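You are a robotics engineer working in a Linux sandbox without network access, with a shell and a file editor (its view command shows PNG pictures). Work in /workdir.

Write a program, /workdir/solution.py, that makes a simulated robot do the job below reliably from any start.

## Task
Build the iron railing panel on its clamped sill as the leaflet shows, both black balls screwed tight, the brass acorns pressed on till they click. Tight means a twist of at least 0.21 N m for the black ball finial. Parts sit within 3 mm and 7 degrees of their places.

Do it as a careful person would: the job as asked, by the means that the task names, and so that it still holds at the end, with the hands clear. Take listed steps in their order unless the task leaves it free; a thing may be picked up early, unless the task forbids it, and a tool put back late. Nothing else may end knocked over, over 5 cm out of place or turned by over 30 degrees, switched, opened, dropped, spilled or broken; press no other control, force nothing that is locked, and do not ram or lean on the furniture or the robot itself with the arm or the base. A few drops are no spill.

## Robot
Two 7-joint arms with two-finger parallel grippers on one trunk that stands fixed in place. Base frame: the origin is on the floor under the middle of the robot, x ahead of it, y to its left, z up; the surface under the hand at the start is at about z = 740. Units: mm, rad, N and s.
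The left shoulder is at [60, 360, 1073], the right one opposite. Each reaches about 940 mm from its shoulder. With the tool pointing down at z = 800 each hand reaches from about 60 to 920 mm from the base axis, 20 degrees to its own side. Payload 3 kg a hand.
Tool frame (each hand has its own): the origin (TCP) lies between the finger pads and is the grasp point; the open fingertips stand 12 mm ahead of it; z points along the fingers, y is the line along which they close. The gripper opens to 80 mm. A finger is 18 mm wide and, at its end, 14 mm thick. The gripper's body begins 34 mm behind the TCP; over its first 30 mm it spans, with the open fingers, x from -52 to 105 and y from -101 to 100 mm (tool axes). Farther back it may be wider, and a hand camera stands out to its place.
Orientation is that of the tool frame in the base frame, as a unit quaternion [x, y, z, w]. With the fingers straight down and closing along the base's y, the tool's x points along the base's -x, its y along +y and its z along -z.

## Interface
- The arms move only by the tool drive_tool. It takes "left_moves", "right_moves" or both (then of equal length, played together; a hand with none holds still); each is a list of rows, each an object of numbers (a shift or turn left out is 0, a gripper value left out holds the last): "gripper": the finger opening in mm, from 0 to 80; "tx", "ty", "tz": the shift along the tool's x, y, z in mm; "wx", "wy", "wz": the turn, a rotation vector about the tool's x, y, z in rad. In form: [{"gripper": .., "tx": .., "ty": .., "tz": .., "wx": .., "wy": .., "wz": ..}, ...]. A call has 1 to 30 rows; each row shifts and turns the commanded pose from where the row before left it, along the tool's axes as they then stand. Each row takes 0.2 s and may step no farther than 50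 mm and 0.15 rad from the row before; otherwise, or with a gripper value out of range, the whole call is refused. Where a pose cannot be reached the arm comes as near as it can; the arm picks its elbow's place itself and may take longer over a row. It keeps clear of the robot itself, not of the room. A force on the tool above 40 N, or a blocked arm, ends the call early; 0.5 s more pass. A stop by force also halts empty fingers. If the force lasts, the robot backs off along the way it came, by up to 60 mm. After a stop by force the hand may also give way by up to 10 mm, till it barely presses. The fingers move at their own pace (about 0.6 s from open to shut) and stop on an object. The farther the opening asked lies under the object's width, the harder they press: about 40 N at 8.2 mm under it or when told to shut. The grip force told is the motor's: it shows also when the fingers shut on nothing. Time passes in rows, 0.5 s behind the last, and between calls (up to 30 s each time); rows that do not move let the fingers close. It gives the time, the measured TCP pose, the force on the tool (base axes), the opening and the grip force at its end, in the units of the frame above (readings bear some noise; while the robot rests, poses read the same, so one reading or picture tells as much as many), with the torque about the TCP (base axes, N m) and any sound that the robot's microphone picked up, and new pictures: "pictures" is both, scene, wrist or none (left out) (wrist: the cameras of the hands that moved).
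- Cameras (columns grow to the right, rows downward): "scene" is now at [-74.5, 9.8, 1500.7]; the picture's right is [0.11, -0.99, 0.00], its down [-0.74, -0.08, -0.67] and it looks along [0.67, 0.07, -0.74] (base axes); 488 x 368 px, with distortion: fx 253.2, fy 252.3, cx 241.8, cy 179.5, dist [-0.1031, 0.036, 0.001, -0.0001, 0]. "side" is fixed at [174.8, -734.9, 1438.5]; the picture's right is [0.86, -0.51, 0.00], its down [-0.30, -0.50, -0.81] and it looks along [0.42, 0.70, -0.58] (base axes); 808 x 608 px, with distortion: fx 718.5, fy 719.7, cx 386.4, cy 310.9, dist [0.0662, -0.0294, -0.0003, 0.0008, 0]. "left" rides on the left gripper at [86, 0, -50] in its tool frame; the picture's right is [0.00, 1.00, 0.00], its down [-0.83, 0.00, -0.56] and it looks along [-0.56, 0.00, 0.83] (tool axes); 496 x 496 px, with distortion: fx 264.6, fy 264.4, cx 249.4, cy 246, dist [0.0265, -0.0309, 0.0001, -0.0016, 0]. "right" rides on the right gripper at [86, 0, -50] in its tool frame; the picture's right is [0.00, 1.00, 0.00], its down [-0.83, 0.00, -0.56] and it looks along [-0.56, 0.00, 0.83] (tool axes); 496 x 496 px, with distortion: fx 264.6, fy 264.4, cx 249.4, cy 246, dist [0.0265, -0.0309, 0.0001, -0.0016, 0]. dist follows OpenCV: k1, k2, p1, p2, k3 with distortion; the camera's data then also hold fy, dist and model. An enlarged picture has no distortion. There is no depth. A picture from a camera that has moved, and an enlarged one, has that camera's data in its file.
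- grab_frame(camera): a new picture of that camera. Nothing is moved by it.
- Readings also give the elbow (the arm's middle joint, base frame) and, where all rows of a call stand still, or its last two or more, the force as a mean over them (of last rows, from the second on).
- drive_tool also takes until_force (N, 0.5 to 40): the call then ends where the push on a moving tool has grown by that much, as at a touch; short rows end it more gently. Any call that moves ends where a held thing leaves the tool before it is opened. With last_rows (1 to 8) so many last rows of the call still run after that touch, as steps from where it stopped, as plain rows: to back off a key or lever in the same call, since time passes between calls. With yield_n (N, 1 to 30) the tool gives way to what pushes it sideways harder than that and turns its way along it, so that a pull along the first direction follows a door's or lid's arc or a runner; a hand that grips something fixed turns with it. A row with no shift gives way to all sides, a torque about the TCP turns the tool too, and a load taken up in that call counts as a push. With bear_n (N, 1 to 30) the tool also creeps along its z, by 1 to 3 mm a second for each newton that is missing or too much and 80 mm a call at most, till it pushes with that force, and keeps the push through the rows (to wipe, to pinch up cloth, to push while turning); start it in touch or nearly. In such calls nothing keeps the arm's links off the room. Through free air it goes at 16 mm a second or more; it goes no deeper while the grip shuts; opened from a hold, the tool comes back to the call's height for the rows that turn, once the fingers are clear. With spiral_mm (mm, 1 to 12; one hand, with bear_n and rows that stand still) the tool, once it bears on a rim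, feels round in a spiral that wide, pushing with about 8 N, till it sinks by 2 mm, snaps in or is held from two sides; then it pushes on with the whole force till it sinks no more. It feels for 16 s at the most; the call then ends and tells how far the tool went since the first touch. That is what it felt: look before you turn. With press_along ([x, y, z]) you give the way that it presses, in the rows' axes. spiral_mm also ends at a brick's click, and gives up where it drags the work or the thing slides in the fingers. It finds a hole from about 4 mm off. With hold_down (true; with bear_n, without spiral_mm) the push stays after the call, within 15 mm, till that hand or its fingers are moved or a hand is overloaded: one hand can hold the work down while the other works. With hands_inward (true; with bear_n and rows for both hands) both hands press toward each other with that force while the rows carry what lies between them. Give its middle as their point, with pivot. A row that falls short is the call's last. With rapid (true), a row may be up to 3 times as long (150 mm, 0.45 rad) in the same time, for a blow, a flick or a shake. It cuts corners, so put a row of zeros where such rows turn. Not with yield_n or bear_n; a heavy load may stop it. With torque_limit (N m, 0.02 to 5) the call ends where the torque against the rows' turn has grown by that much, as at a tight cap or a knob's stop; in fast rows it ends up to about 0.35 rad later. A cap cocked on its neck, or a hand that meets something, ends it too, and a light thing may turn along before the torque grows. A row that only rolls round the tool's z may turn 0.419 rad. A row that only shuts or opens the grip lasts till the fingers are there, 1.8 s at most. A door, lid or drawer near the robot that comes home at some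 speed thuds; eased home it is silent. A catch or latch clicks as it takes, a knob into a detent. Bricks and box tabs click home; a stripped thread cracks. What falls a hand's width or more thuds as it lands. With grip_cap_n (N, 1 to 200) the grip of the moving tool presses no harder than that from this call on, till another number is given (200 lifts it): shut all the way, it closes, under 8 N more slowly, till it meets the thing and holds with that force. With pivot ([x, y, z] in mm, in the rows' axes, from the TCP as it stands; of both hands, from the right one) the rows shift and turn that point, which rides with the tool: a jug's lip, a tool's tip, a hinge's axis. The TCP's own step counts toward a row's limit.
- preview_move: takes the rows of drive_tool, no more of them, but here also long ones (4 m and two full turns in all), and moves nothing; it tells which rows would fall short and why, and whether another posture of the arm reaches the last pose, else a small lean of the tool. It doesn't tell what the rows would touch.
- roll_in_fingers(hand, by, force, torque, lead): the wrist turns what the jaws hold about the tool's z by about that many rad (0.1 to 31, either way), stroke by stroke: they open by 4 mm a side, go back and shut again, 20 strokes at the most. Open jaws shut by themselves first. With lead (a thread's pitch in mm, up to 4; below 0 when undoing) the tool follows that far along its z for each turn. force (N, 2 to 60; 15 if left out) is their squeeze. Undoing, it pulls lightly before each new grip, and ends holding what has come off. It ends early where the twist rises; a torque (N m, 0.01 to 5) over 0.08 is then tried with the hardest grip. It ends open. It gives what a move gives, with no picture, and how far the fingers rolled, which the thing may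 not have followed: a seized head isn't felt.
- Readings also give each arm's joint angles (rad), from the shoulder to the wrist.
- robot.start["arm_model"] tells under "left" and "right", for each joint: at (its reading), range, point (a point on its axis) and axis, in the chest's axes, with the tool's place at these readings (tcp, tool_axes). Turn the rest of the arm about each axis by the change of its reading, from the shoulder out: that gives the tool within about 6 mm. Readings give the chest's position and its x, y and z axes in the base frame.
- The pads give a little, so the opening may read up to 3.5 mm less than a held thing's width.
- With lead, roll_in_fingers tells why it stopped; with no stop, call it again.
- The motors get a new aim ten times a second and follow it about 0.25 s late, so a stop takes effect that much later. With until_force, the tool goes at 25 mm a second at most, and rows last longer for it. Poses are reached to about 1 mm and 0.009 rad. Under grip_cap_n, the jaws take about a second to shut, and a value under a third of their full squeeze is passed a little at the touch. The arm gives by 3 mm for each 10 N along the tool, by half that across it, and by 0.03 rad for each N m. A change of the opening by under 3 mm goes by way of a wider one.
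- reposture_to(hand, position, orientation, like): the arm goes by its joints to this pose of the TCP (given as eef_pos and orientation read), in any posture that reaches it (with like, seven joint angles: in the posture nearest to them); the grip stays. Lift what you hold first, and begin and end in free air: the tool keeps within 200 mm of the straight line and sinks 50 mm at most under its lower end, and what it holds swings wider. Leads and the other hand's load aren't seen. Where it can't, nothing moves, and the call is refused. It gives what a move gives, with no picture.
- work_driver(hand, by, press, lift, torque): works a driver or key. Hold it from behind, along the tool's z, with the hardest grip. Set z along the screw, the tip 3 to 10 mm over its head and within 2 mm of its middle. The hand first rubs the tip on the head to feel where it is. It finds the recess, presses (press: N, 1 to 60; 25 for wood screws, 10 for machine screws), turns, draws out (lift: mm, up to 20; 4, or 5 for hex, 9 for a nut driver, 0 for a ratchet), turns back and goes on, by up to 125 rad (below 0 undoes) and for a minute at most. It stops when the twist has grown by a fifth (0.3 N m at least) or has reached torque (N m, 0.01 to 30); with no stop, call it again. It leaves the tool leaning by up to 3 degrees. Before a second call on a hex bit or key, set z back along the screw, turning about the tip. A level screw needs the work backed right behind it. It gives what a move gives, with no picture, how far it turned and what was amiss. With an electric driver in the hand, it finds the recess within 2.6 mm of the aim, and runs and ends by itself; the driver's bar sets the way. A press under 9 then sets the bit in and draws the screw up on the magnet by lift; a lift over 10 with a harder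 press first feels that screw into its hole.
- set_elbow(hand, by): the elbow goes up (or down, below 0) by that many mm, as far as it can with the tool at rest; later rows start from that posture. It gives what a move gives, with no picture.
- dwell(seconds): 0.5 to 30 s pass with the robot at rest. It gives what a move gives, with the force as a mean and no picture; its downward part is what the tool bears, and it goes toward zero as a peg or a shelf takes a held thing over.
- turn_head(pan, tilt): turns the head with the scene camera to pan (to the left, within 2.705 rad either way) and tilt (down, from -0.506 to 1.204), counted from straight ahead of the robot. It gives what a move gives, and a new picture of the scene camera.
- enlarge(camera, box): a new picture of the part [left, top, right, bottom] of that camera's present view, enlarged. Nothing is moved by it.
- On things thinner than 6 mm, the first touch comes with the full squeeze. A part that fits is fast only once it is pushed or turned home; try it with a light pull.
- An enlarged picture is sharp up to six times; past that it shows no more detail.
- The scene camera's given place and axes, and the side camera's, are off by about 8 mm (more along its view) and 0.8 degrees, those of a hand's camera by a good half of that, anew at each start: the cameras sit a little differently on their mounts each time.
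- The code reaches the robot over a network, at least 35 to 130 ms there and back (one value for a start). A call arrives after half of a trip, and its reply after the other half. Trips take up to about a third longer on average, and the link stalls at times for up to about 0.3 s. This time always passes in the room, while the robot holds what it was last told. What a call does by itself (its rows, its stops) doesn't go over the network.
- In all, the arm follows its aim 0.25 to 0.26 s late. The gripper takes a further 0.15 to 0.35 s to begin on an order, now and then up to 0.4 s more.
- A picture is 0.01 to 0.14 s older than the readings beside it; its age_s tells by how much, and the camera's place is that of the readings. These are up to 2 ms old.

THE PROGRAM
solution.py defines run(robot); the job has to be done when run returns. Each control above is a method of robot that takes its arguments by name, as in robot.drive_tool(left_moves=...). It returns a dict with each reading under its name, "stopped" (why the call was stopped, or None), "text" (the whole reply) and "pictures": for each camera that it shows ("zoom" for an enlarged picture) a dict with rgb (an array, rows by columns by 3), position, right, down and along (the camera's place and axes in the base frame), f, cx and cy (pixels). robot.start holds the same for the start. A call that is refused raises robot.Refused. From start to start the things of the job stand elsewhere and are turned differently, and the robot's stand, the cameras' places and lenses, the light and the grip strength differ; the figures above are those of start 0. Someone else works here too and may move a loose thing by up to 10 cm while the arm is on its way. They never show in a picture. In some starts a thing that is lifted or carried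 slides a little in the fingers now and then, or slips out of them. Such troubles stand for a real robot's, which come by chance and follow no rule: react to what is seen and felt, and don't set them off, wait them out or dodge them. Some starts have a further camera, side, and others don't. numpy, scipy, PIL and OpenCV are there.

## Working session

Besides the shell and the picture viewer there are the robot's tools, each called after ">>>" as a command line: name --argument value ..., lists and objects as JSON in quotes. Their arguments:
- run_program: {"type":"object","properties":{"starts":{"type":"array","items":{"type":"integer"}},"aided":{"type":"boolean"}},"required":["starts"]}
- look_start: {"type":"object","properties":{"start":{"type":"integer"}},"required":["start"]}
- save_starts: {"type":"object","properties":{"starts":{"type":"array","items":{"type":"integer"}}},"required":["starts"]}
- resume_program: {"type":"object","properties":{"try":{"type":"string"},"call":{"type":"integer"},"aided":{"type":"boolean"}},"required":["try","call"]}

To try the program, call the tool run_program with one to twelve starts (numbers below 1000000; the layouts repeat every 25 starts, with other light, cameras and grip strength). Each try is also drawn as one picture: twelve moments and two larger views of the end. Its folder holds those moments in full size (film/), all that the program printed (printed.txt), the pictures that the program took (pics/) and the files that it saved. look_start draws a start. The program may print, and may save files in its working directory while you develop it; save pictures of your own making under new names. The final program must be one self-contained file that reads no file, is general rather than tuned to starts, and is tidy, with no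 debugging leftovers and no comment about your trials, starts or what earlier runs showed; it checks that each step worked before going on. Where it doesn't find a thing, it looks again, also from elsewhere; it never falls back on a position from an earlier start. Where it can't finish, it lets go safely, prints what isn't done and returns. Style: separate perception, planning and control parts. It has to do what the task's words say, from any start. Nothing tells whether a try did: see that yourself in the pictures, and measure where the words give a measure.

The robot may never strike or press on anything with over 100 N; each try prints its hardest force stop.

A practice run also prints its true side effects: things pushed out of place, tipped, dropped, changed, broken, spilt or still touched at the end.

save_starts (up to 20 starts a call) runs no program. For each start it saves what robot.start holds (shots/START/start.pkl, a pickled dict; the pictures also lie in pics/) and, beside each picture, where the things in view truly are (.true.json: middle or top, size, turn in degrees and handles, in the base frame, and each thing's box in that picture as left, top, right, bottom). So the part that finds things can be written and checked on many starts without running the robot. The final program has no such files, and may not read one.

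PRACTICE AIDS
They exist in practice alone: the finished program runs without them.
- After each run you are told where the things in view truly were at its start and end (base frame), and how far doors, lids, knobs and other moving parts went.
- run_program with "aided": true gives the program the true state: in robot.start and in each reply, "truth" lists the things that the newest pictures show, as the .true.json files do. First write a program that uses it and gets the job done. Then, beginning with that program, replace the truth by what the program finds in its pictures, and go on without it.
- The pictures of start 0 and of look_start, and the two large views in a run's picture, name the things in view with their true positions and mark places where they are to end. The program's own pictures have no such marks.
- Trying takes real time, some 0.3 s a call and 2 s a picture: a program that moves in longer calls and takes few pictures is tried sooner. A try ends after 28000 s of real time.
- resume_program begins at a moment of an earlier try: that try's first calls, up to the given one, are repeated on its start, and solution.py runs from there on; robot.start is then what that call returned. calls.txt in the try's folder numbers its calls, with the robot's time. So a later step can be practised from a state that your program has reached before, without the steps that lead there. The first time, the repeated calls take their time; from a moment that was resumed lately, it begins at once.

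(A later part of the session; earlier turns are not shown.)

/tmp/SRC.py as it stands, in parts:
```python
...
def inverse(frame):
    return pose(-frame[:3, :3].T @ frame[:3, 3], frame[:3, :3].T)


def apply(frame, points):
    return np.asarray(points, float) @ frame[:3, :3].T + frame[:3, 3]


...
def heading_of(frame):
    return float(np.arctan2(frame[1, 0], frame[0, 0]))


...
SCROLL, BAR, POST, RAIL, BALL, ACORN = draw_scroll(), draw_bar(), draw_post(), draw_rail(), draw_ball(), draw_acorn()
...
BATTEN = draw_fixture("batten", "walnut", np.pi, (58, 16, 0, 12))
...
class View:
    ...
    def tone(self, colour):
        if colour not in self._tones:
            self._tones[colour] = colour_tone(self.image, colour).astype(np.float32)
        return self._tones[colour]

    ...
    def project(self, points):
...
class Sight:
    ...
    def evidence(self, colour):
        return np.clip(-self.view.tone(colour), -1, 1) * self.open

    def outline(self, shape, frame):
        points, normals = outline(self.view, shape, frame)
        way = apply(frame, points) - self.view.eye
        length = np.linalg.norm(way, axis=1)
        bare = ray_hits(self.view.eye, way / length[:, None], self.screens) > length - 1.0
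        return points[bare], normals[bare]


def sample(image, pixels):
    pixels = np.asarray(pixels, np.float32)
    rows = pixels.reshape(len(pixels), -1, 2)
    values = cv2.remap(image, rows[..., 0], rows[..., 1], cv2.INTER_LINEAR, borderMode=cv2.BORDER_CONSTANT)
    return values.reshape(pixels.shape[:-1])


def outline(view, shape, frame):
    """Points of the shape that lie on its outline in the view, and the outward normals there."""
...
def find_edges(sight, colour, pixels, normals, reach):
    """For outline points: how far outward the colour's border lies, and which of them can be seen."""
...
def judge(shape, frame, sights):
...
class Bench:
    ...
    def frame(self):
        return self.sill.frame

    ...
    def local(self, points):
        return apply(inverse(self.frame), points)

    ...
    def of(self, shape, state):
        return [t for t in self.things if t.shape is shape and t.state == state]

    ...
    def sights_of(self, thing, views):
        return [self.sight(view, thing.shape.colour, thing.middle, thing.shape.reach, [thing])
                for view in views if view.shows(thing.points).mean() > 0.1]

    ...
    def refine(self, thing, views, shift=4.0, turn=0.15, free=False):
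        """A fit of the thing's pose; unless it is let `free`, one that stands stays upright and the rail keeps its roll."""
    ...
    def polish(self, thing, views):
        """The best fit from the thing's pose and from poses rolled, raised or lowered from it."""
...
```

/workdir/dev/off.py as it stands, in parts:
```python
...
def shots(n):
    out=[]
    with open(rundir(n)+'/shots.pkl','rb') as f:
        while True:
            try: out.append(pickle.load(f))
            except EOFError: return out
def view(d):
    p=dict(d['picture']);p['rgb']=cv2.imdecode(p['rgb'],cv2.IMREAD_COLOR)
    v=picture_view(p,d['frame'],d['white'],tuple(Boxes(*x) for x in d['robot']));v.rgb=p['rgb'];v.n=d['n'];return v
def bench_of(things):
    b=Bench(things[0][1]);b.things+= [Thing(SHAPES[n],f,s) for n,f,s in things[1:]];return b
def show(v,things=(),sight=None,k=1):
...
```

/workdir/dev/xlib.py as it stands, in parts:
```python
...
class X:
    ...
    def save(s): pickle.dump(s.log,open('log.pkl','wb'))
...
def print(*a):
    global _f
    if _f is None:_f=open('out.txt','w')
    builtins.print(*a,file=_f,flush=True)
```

```bash
cd /workdir; cat src/30_views.py
```

```text
# ======================================================================
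# Perception: pictures and outlines
# ======================================================================

CAMERA_TILT = np.arctan2(0.5623, 0.8269)
CAMERA_MOUNT = pose((86, 0, -50), axes_from((-np.sin(CAMERA_TILT), 0, np.cos(CAMERA_TILT)),
                                            (-np.cos(CAMERA_TILT), 0, -np.sin(CAMERA_TILT))))


def colour_tone(image, colour):
    """Below 0 where a picture, scaled so that the table is white, shows this colour."""
    r, g, b = np.moveaxis(image, -1, 0)
    if colour == "iron":
        return np.maximum((r - 0.55 * np.minimum(b, 0.9) - 0.2) / 0.1, (g - 1.35 * r - 0.07) / 0.05)
    if colour == "brass":
        return (b - 0.62 * g + 0.04) / 0.12
    if colour == "walnut":
        return np.maximum(g - 0.68, 2 * (b - 0.97 * r)) / 0.12
    return np.maximum(1.17 * r - b, 0.6 - r) / 0.12


class View:
    """A picture with its camera. `image` is scaled so that the bare table is (1, 1, 1);
    `robot` holds the robot's boxes at that moment: all of them, and the dark ones."""

    def __init__(self, image, frame, lens, distortion=(0, 0, 0, 0, 0), valid=None, robot=None):
        self.image, self.frame, self.robot = image, frame, robot
        self.lens = np.array(lens, float)
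        self.distortion = np.array(distortion, float)
        self.height, self.width = image.shape[:2]
        self.valid = np.ones((self.height, self.width), bool) if valid is None else valid
        self._tones = {}

    @property
    def eye(self):
        return self.frame[:3, 3]

    def tone(self, colour):
        if colour not in self._tones:
            self._tones[colour] = colour_tone(self.image, colour).astype(np.float32)
        return self._tones[colour]

    def depth(self, points):
        return (np.asarray(points) - self.eye) @ self.frame[:3, 2]

    def scale(self, point):
        """Pixels per mm at that point."""
        return self.lens[0] / max(self.depth(point), 1.0)

    def project(self, points):
        local = (np.asarray(points, float) - self.eye) @ self.frame[:3, :3]
        flat = local[..., :2] / np.maximum(local[..., 2:], 1.0)
        if self.distortion.any():
            k1, k2, p1, p2, _ = self.distortion
            x, y = flat[..., 0], flat[..., 1]
            square = np.minimum(x * x + y * y, 2.0)
            gain = 1 + k1 * square + k2 * square ** 2
            flat = np.stack([x * gain + 2 * p1 * x * y + p2 * (square + 2 * x * x),
                             y * gain + p1 * (square + 2 * y * y) + 2 * p2 * x * y], axis=-1)
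        return flat * self.lens[:2] + self.lens[2:]

    def shows(self, points, border=0):
        pixels = self.project(points)
        inside = (pixels >= border) & (pixels <= (self.width - 1 - border, self.height - 1 - border))
        return inside.all(axis=-1) & (self.depth(points) > 10)

    def rays(self, pixels):
        fx, fy, cx, cy = self.lens
        flat = cv2.undistortPoints(np.array(pixels, float).reshape(-1, 1, 2),
                                   np.array([[fx, 0, cx], [0, fy, cy], [0, 0, 1]]), self.distortion).reshape(-1, 2)
        rays = np.c_[flat, np.ones(len(flat))] @ self.frame[:3, :3].T
        return rays / np.linalg.norm(rays, axis=1, keepdims=True)

    def flattened(self, centre, half, pixel):
        """The level plane through `centre` as a camera at the same place would see it looking
        straight down: columns run along x, rows against y, `pixel` mm apart."""
        columns, rows = (int(round(h / pixel)) for h in np.broadcast_to(half, 2))
        x, y = np.meshgrid(np.arange(-columns, columns + 1) * pixel, np.arange(rows, -rows - 1, -1) * pixel)
        points = np.stack([x, y, np.zeros_like(x)], axis=-1) + centre
        pixels = self.project(points).astype(np.float32)
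        spread = 0.4 * pixel * self.scale(centre)
        image = cv2.GaussianBlur(self.image, (0, 0), spread) if 0.6 < spread < 6 else self.image
        image = cv2.remap(image, pixels[..., 0], pixels[..., 1], cv2.INTER_LINEAR)
        focal = (self.eye[2] - centre[2]) / pixel
        offset = (self.eye - centre) / pixel
        return View(image, pose(self.eye, np.diag([1.0, -1.0, -1.0])),
                    (focal, focal, columns + offset[0], rows - offset[1]), valid=self.shows(points, 1),
                    robot=self.robot)

    def paint(self, canvas, pieces, frame, value=255, zoom=1):
        """Fills the outlines of convex pieces; returns each one's corners in order round it."""
        points = apply(frame, np.vstack(pieces))
        ahead = self.depth(points) > 5
        pixels = np.clip((self.project(points) + 0.5) * zoom - 0.5, -30000, 30000).astype(np.float32)
        rings, first = [], 0
        for piece in pieces:
            mine = slice(first, first + len(piece))
            first += len(piece)
            order = cv2.convexHull(pixels[mine], returnPoints=False)[:, 0] if ahead[mine].all() else []
            if len(order):
                cv2.fillConvexPoly(canvas, np.round(pixels[mine][order] * 16).astype(np.int32), value, cv2.LINE_8, 4)
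            rings.append(piece[order])
        return rings

    def silhouette(self, shape, frame):
        """The share of each pixel that the shape covers."""
        canvas = np.zeros((self.height * 3, self.width * 3), np.uint8)
        self.paint(canvas, shape.pieces + shape.rough, frame, zoom=3)
        return cv2.resize(canvas, (self.width, self.height), interpolation=cv2.INTER_AREA).astype(np.float32) / 255

    def distances(self, boxes, stride=4):
        """For each pixel the distance to the nearest box, from rays `stride` pixels apart."""
        columns, rows = -(-self.width // stride), -(-self.height // stride)
        grid = np.stack(np.meshgrid(np.arange(columns), np.arange(rows)), axis=-1) * stride + (stride - 1) / 2
        nearest = ray_hits(self.eye, self.rays(grid), boxes).reshape(rows, columns).astype(np.float32)
        nearest = cv2.erode(nearest, cv2.getStructuringElement(cv2.MORPH_CROSS, (3, 3)))
        return np.repeat(np.repeat(nearest, stride, axis=0), stride, axis=1)[:self.height, :self.width]


def ray_hits(eye, rays, boxes):
    """How far each ray goes before it enters a box."""
    nearest = np.full(len(rays), 1e6)
    size, offset = boxes.half + boxes.radius[:, None], boxes.centre - eye
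    bound, distance = (size ** 2).sum(axis=1), (offset ** 2).sum(axis=1)
    ray, box = np.nonzero((distance - np.maximum(rays @ offset.T, 0) ** 2 < bound))
    start = -np.einsum("mi,mij->mj", offset, boxes.axes)[box]
    way = np.einsum("pi,pij->pj", rays[ray], boxes.axes[box])
    way[np.abs(way) < 1e-9] = 1e-9
    one, two = (-size[box] - start) / way, (size[box] - start) / way
    enter, leave = np.minimum(one, two).max(axis=1), np.maximum(one, two).min(axis=1)
    hit = (enter < leave) & (enter > 0)
    np.minimum.at(nearest, ray[hit], enter[hit])
    return nearest


@dataclass
class Sight:
    """A view, the pixels in it that can tell something about the thing looked for, and the
    boxes that this thing may stand in or behind."""
    view: View
    open: np.ndarray
    screens: Boxes

    def evidence(self, colour):
        return np.clip(-self.view.tone(colour), -1, 1) * self.open

    def outline(self, shape, frame):
        points, normals = outline(self.view, shape, frame)
        way = apply(frame, points) - self.view.eye
        length = np.linalg.norm(way, axis=1)
        bare = ray_hits(self.view.eye, way / length[:, None], self.screens) > length - 1.0
        return points[bare], normals[bare]


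def sample(image, pixels):
    pixels = np.asarray(pixels, np.float32)
    rows = pixels.reshape(len(pixels), -1, 2)
    values = cv2.remap(image, rows[..., 0], rows[..., 1], cv2.INTER_LINEAR, borderMode=cv2.BORDER_CONSTANT)
    return values.reshape(pixels.shape[:-1])


def outline(view, shape, frame):
    """Points of the shape that lie on its outline in the view, and the outward normals there."""
    canvas = np.zeros((view.height * 2, view.width * 2), np.uint8)
    rings = view.paint(canvas, shape.pieces + shape.rough, frame, zoom=2)[:len(shape.pieces)]
    rings = [ring for ring in rings if len(ring) > 2]
    if not rings:
        return np.zeros((0, 3)), np.zeros((0, 2))
    first, last = np.vstack(rings), np.vstack([np.roll(ring, -1, axis=0) for ring in rings])
    way = view.project(apply(frame, last)) - view.project(apply(frame, first))
    length = np.linalg.norm(way, axis=1)
    spacing = max(2.5, view.scale(apply(frame, shape.middle)) * shape.reach / 45)
    count = np.minimum(np.round(length / spacing + 0.15), 200).astype(int)
    edge = np.repeat(np.arange(len(first)), count)
    if not len(edge):
        return np.zeros((0, 3)), np.zeros((0, 2))
    share = (np.arange(len(edge)) - np.repeat(np.cumsum(count) - count, count) + 0.5) / count[edge]
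    points = first[edge] + share[:, None] * (last - first)[edge]
    normals = (way[:, ::-1] * (1, -1) / np.maximum(length, 1e-9)[:, None])[edge]
    pixels = view.project(apply(frame, points))
    clear = np.ones(len(points), bool)
    for out in (1.3, 2.6):
        clear &= sample(canvas, (pixels + out * normals) * 2 + 0.5) < 100
    return points[clear], normals[clear]


def find_edges(sight, colour, pixels, normals, reach):
    """For outline points: how far outward the colour's border lies, and which of them can be seen."""
    steps = np.arange(-reach - 3, reach + 4)
    line = pixels[:, None] + steps[None, :, None] * normals[:, None]
    aside = normals[:, None, ::-1] * (1, -1)
    tone = np.clip(sight.view.tone(colour), -1.6, 4.0)
    profile = sum(sample(tone, line + k * aside) for k in (-1, 0, 1)) / 3
    open_line = sample(sight.open.astype(np.uint8) * 255, line) > 250
    seen = open_line[:, reach + 1:reach + 6].all(axis=1)
    rise = (profile[:, 4:] - profile[:, :-4] + 1.5 * (profile[:, 3:-1] - profile[:, 1:-3])) / 2.5
    inner = rise[:, 1:-1]
    usable = open_line[:, 5:-1] & open_line[:, 3:-3] & (inner >= rise[:, 2:]) & (inner >= rise[:, :-2])
    usable &= np.minimum(profile[:, :-6], profile[:, 1:-5]) < 0.4
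    weight = np.where(usable, np.sqrt(np.maximum(inner, 0)), 0) * np.exp(-0.5 * (steps[3:-3] / (reach + 1)) ** 2)
    best = weight.argmax(axis=1)
    index = np.arange(len(pixels))
    a, b, c = rise[index, best], rise[index, best + 1], rise[index, best + 2]
    offset = best - reach + np.clip(0.5 * (a - c) / np.minimum(a - 2 * b + c, -1e-6), -0.5, 0.5)
    return np.where(seen & (b > 0.3) & (weight[index, best] > 0), offset, np.nan), seen


@dataclass
class Fit:
    """A pose, the share of the outline that could be seen, and how well that agrees, from 0 to 1."""
    frame: np.ndarray
    seen: float
    match: float

    def good(self, match, seen=0.1):
        return self.match >= match and self.seen >= seen


def fit_outline(shape, frame, sights, freedom, farthest):
    """Moves the shape till its outlines lie on the colour's borders in all sights.

    `freedom` is a 6 x n matrix of the steps (shift and turn of the shape's middle, base axes)
    by which the true pose may well differ from the given one. Borders are looked for up to
    `farthest` mm off at first."""
    centre = apply(frame, shape.middle)

    def posed(amounts):
        step = freedom @ amounts
        return shifted(turned_about(frame, centre, step[3:]), step[:3])

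    amounts = np.zeros(freedom.shape[1])
    for reach in [1.2 * farthest, *np.geomspace(1.2 * farthest, 1.2, int(4 + np.log2(farthest))), 1.2]:
        here, found = posed(amounts), []
        for sight in sights:
            points, normals = sight.outline(shape, here)
            if not len(points):
                continue
            scale = sight.view.scale(centre)
            pixels = sight.view.project(apply(here, points))
            offset, _ = find_edges(sight, shape.colour, pixels, normals, int(max(2, reach * scale)))
            ok = np.isfinite(offset)
            found.append((sight.view, points[ok], normals[ok], (pixels * normals).sum(axis=1)[ok] + offset[ok],
                          max(0.6, 0.3 * reach * scale)))

        def misses(values):
            moved = posed(values)
            return np.concatenate([np.zeros(0)] + [((view.project(apply(moved, points)) * normals).sum(axis=1) - aims)
                                                   / spread for view, points, normals, aims, spread in found])

        for _ in range(3):
            miss = misses(amounts)
            slope = np.column_stack([(misses(amounts + 1e-3 * e) - miss) / 1e-3 for e in np.eye(len(amounts))])
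            weight = 0.3 / (1 + miss ** 2) ** 1.5
            amounts = amounts - np.linalg.solve(slope.T @ (weight[:, None] * slope) + np.eye(len(amounts)),
                                                slope.T @ (weight * miss) + amounts)
    return judge(shape, posed(amounts), sights)


def judge(shape, frame, sights):
    shares, agree, count = [], 0, 0
    for sight in sights:
        points, normals = sight.outline(shape, frame)
        if not len(points):
            continue
        slack = max(1.6, sight.view.scale(apply(frame, shape.middle)) * (0.7 + shape.reach / 300))
        offset, seen = find_edges(sight, shape.colour, sight.view.project(apply(frame, points)), normals,
                                  int(slack) + 1)
        shares.append(seen.mean())
        count += seen.sum()
        agree += np.nansum(1 / (1 + (offset / slack) ** 4))
    return Fit(frame, float(np.mean(shares or 0.0)), agree / max(count, 1))


def freedom_of(shift, turn, axes=None):
    """Steps of so many mm along, and rad about, three axes."""
    axes = np.eye(3) if axes is None else axes
    steps = np.zeros((6, 6))
    steps[:3, :3] = axes * np.broadcast_to(shift, 3)
    steps[3:, 3:] = axes * np.broadcast_to(turn, 3)
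    return steps


def without_spin(freedom, shape, frame):
    """The same steps less the turn about the part's long axis, of which its outline tells little."""
    if shape is SCROLL:
        return freedom
    axis = frame[:3, 1 if shape is RAIL else 2]
    return np.vstack([freedom[:3], freedom[3:] - np.outer(axis, axis @ freedom[3:])])


def match_templates(shape, poses, flats, pixel, half):
    """The best (score, pose) of these poses when shifted by up to `half` mm along flattened sights."""
    best = (-1.0, None)
    masked, rim = (0.0, 60 / pixel) if shape is LEAFLET else (-0.5, max(1.5, 2.0 / pixel))
    evidence = [np.where(flat.open, flat.evidence(shape.colour), masked).astype(np.float32) for flat in flats]
    anchor = apply(poses[0], shape.middle)
    for frame in poses:
        score = 0
        for flat, signs in zip(flats, evidence):
            template, corner = template_of(flat.view, shape, frame, rim)
            spot = flat.view.project(np.r_[anchor[:2], flat.view.eye[2] - flat.view.lens[0] * pixel])
            origin = tuple(int(v) for v in np.round(spot - corner))
            score = score + cv2.filter2D(signs, -1, template, anchor=origin, borderType=cv2.BORDER_REPLICATE)
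        score /= 2 * len(flats)
        row, column = (size // 2 for size in score.shape)
        span = int(half / pixel)
        _, peak, _, at = cv2.minMaxLoc(score[row - span:row + span + 1, column - span:column + span + 1])
        if peak > best[0]:
            best = (peak, shifted(frame, np.r_[(np.array(at) - span) * (pixel, -pixel), 0]))
    return best


def template_of(view, shape, frame, rim):
    """The shape's silhouette with a negative rim round it, and the pixel of its top left corner."""
    points = apply(frame, shape.points)
    foot = np.r_[apply(frame, shape.middle)[:2], points[:, 2].min()]
    pixels = view.project(np.vstack([points, foot, foot + EZ * 30, foot - EZ * 30]))
    corner = np.floor(pixels.min(axis=0) - 2 * rim - 2)
    width, height = (np.ceil(pixels.max(axis=0) + 2 * rim + 2) - corner).astype(int)
    small = View(np.zeros((height, width), np.uint8), view.frame, view.lens - np.r_[0, 0, corner])
    inside = small.silhouette(shape, frame)
    away = cv2.distanceTransform((inside < 0.4).astype(np.uint8), cv2.DIST_L2, 3)
    around = ((away > 1.2) & (away <= 1.2 + rim)).astype(np.float32)
    return inside / inside.sum() - around / around.sum(), corner
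```

```bash
cd /workdir/dev; cat > t28.py <<'E'
from t23 import *
S=shots((26,59));ims=[]
b=bench_of(S[92]['things']);r=[t for t in b.things if t.shape is RAIL][0]
print(inverse(b.frame)@r.frame,[ (b.local(t.frame[:3,3]),heading_of(t.frame)) for t in b.of(BATTEN,'fixed')])
for k in (92,93,94):
    d=S[k];v=view(d)
    ims.append(cv2.resize(show(v,[r],k=2),(600,600)))
for k in (92,93,94):
    s=b.sights_of(r,[view(S[k])])[0]
    e=s.evidence('iron');ims.append(cv2.resize(np.dstack([(np.clip(e*.5+.5,0,1)*255).astype('uint8')]*3),(600,600)))
Image.fromarray(np.vstack([np.hstack(ims[i:i+3]) for i in range(0,6,3)])).save('/workdir/pics/m.png')
E
python3 t28.py
```

```text
[[   1.     -0.08   -0.   -143.39]
 [   0.08    1.      0.    112.48]
 [   0.     -0.      1.     16.  ]
 [   0.      0.      0.      1.  ]] [(array([-139.09, -111.55,    0.  ]), -0.00010066065540681076), (array([-139.18,  112.3 ,    0.  ]), 0.0011204054239153962)]
```

View /workdir/pics/m.png

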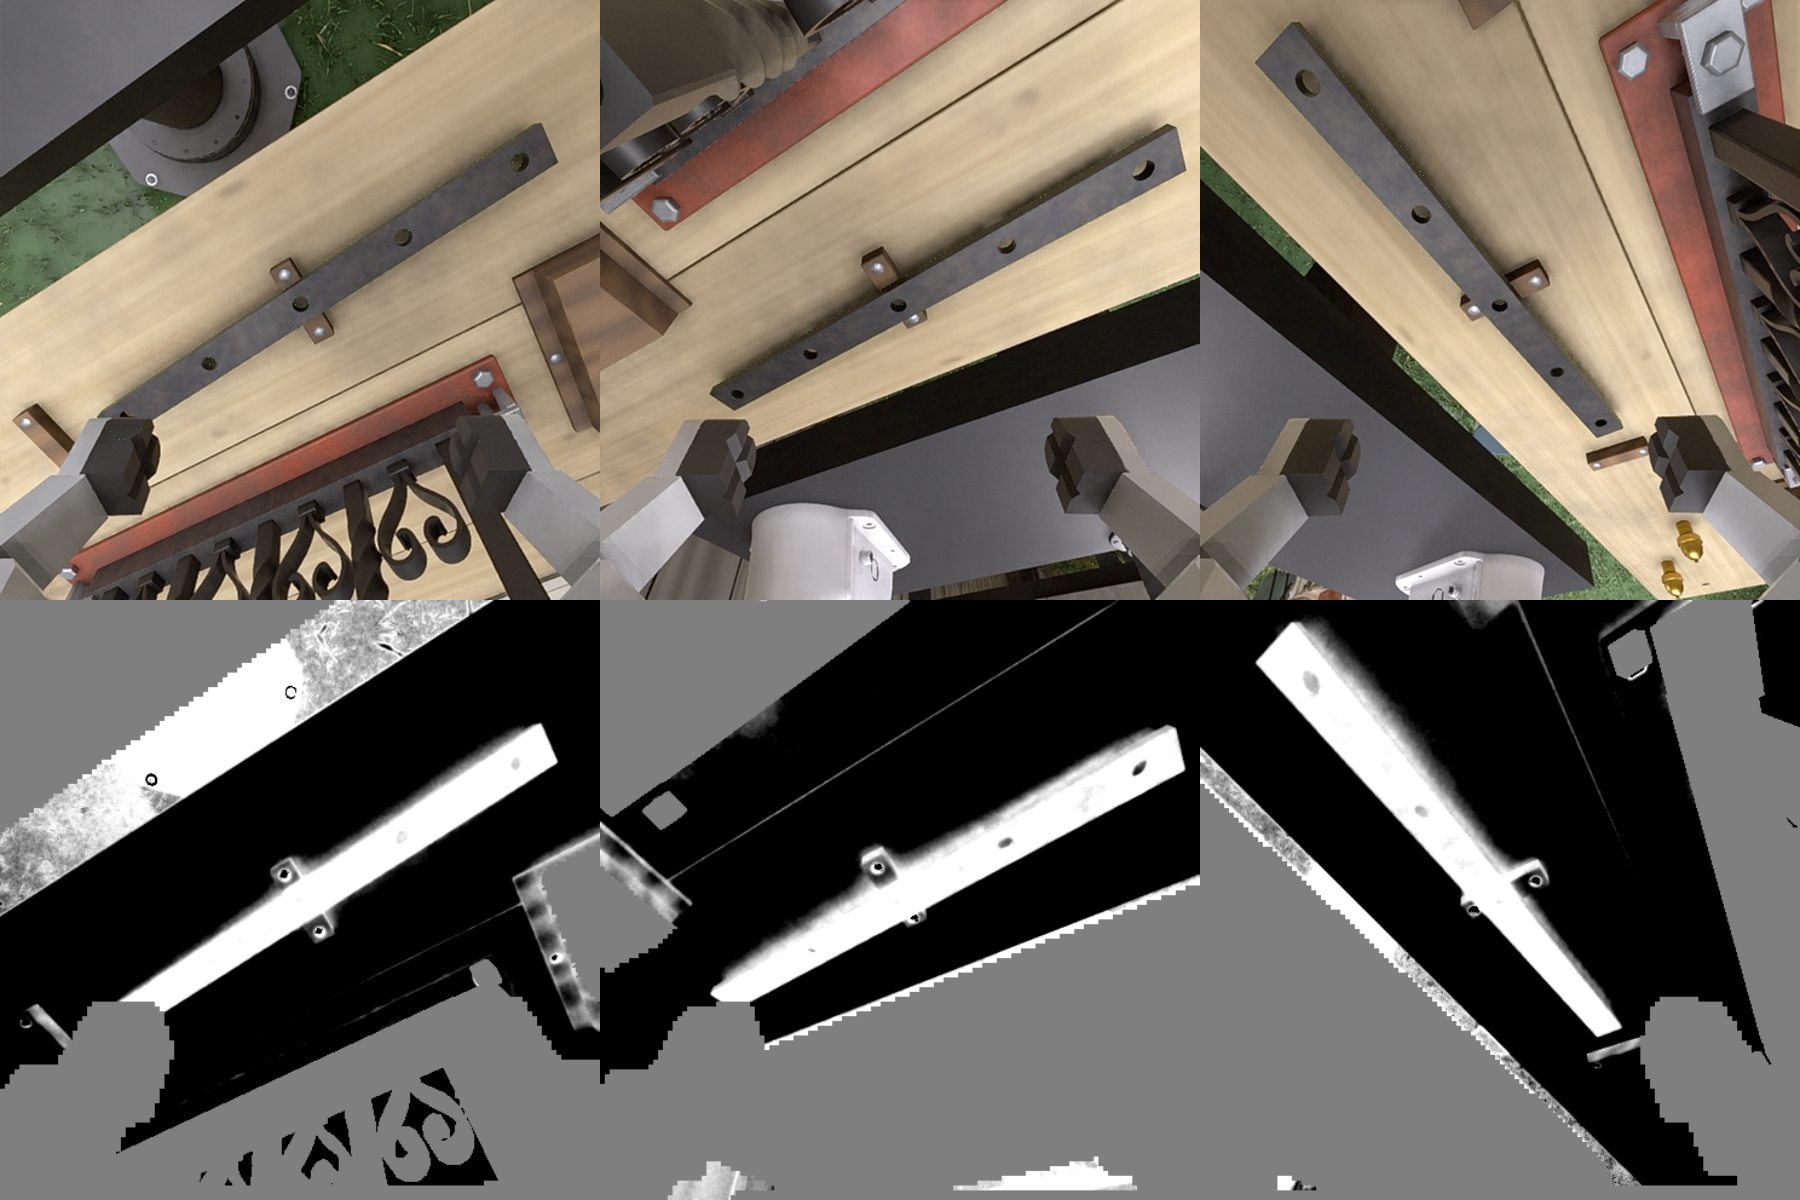

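```bash
cd /workdir/dev; cat > t33.py <<'E'
from t23 import *
S=shots((26,59));ims=[]
b=bench_of(S[92]['things']);r=[t for t in b.things if t.shape is RAIL][0]
V=[view(S[k]) for k in (92,93,94)]
sights=b.sights_of(r,V)
flat=b.refine(r,V);print('flat',flat.match,b.local(flat.frame[:3,3]),[judge(RAIL,flat.frame,[s]).match for s in sights])
p=b.polish(r,V);print('pol',p.match,b.local(p.frame[:3,3]),[judge(RAIL,p.frame,[s]).match for s in sights])
for v,s in zip(V,sights):
    c=v.project(apply(flat.frame,(0,70,0))).astype(int)
    for f in (flat.frame,p.frame):
        im=cv2.resize((np.clip(v.image*(.72,.62,.48),0,1)**.55*255).astype('uint8'),None,fx=6,fy=6,interpolation=cv2.INTER_CUBIC)
        pts,n=s.outline(RAIL,f);px=v.project(apply(f,pts));off,seen=find_edges(s,'iron',px,n,3)
        for u,o,nn in zip(px,off,n):
            cv2.circle(im,tuple(((u+.5)*6).astype(int)),2,(0,255,0) if np.isfinite(o) else (255,0,0),-1)
            if np.isfinite(o): cv2.circle(im,tuple(((u+o*nn+.5)*6).astype(int)),1,(255,255,0),-1)
        ims.append(im[c[1]*6-250:c[1]*6+250,c[0]*6-250:c[0]*6+250])
    pts,n=s.outline(RAIL,flat.frame);px=v.project(apply(flat.frame,pts))
    for sgn in (1,-1):
        k=np.argmin(np.abs(pts[:,1]-40)+np.abs(pts[:,0]-sgn*12.5));line=px[k]+np.arange(-5,9)[:,None]*n[k]
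        print(sample(v.tone('iron'),line));
Image.fromarray(np.vstack([np.hstack(ims[i::2]) for i in range(2)])).save('/workdir/pics/m.png')
E
python3 t33.py
```

```text
flat 0.6606834817454789 [-143.36  112.     15.03] [np.float64(0.7271109251324889), np.float64(0.6696192164506806), np.float64(0.5894105440818125)]
pol 0.814520709183344 [-143.7   111.66   17.99] [np.float64(0.7853212965186026), np.float64(0.7603798990208837), np.float64(0.9073206311302952)]
[-1.44 -1.41 -1.41 -1.29 -0.92 -0.24  0.4   0.57  0.68  0.73  0.79  0.83  0.92  1.06]
[-1.49 -1.39 -1.15 -0.77 -0.44 -0.15  0.08  0.16  0.23  0.35  0.49  0.67  0.81  0.92]
[-1.3  -1.21 -1.09 -1.04 -0.98 -0.98 -0.94 -0.85 -0.71 -0.65 -0.45 -0.26 -0.11  0.03]
[-1.5  -1.47 -1.37 -1.05 -0.1   1.79  2.01  2.04  2.09  2.13  2.14  2.2   2.29  2.4 ]
[-1.13 -0.99 -0.81 -0.68 -0.68 -0.68 -0.6  -0.42 -0.24 -0.06  0.07  0.25  0.4   0.5 ]
[-1.28 -1.29 -1.25 -1.14 -0.8   0.22  1.93  2.22  2.27  2.3   2.47  2.42  2.33  2.28]
```

View /workdir/pics/m.png

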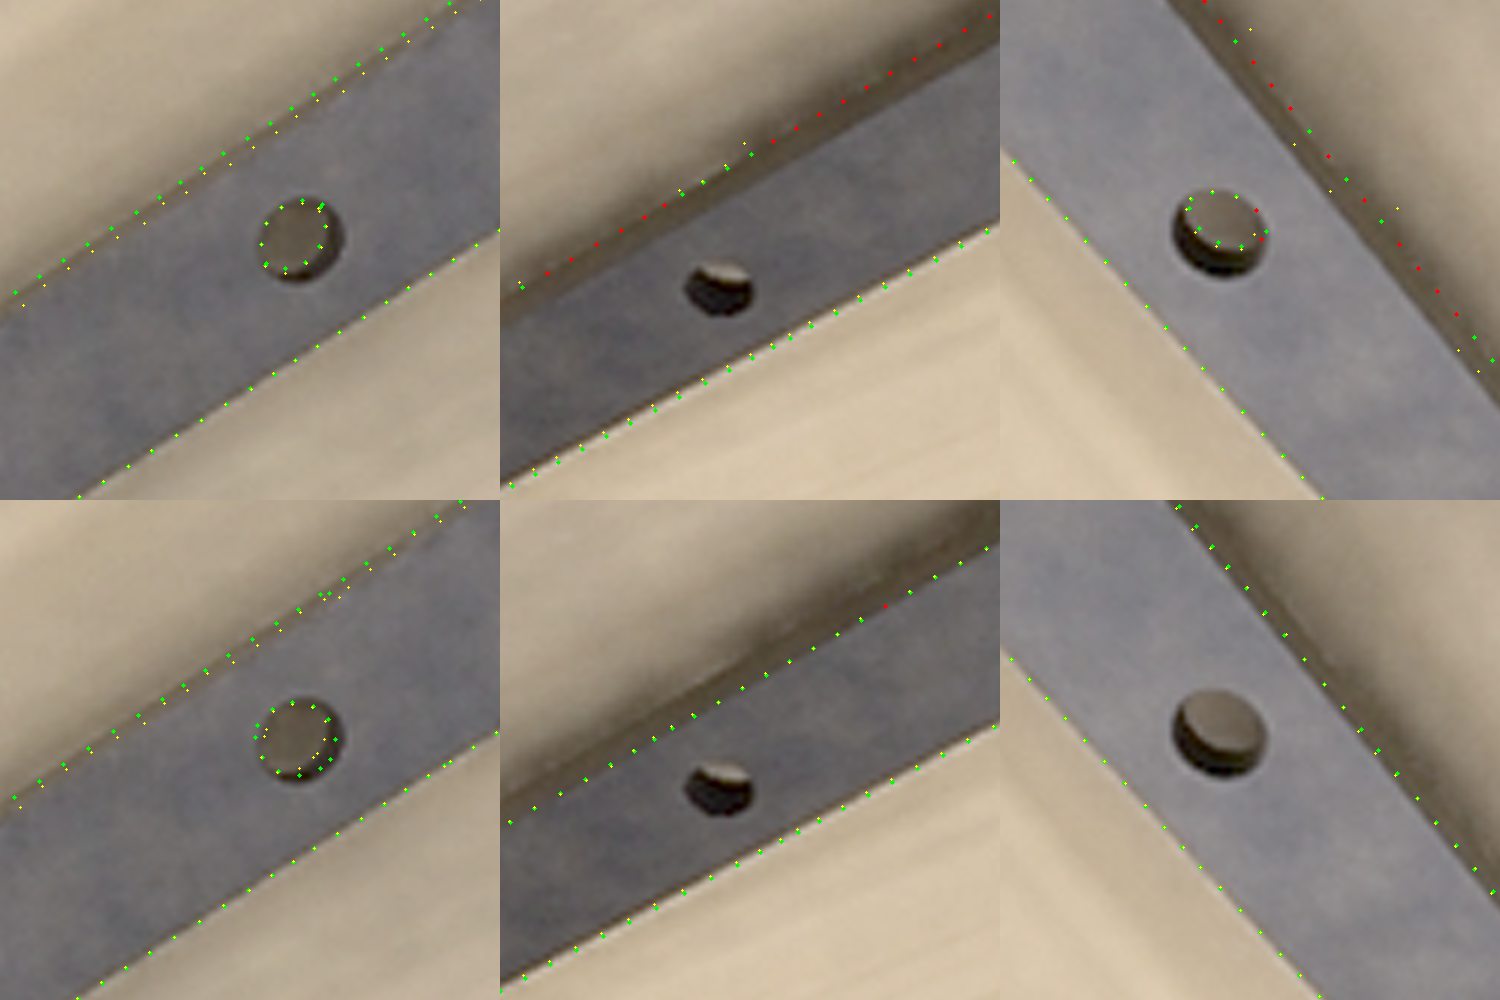

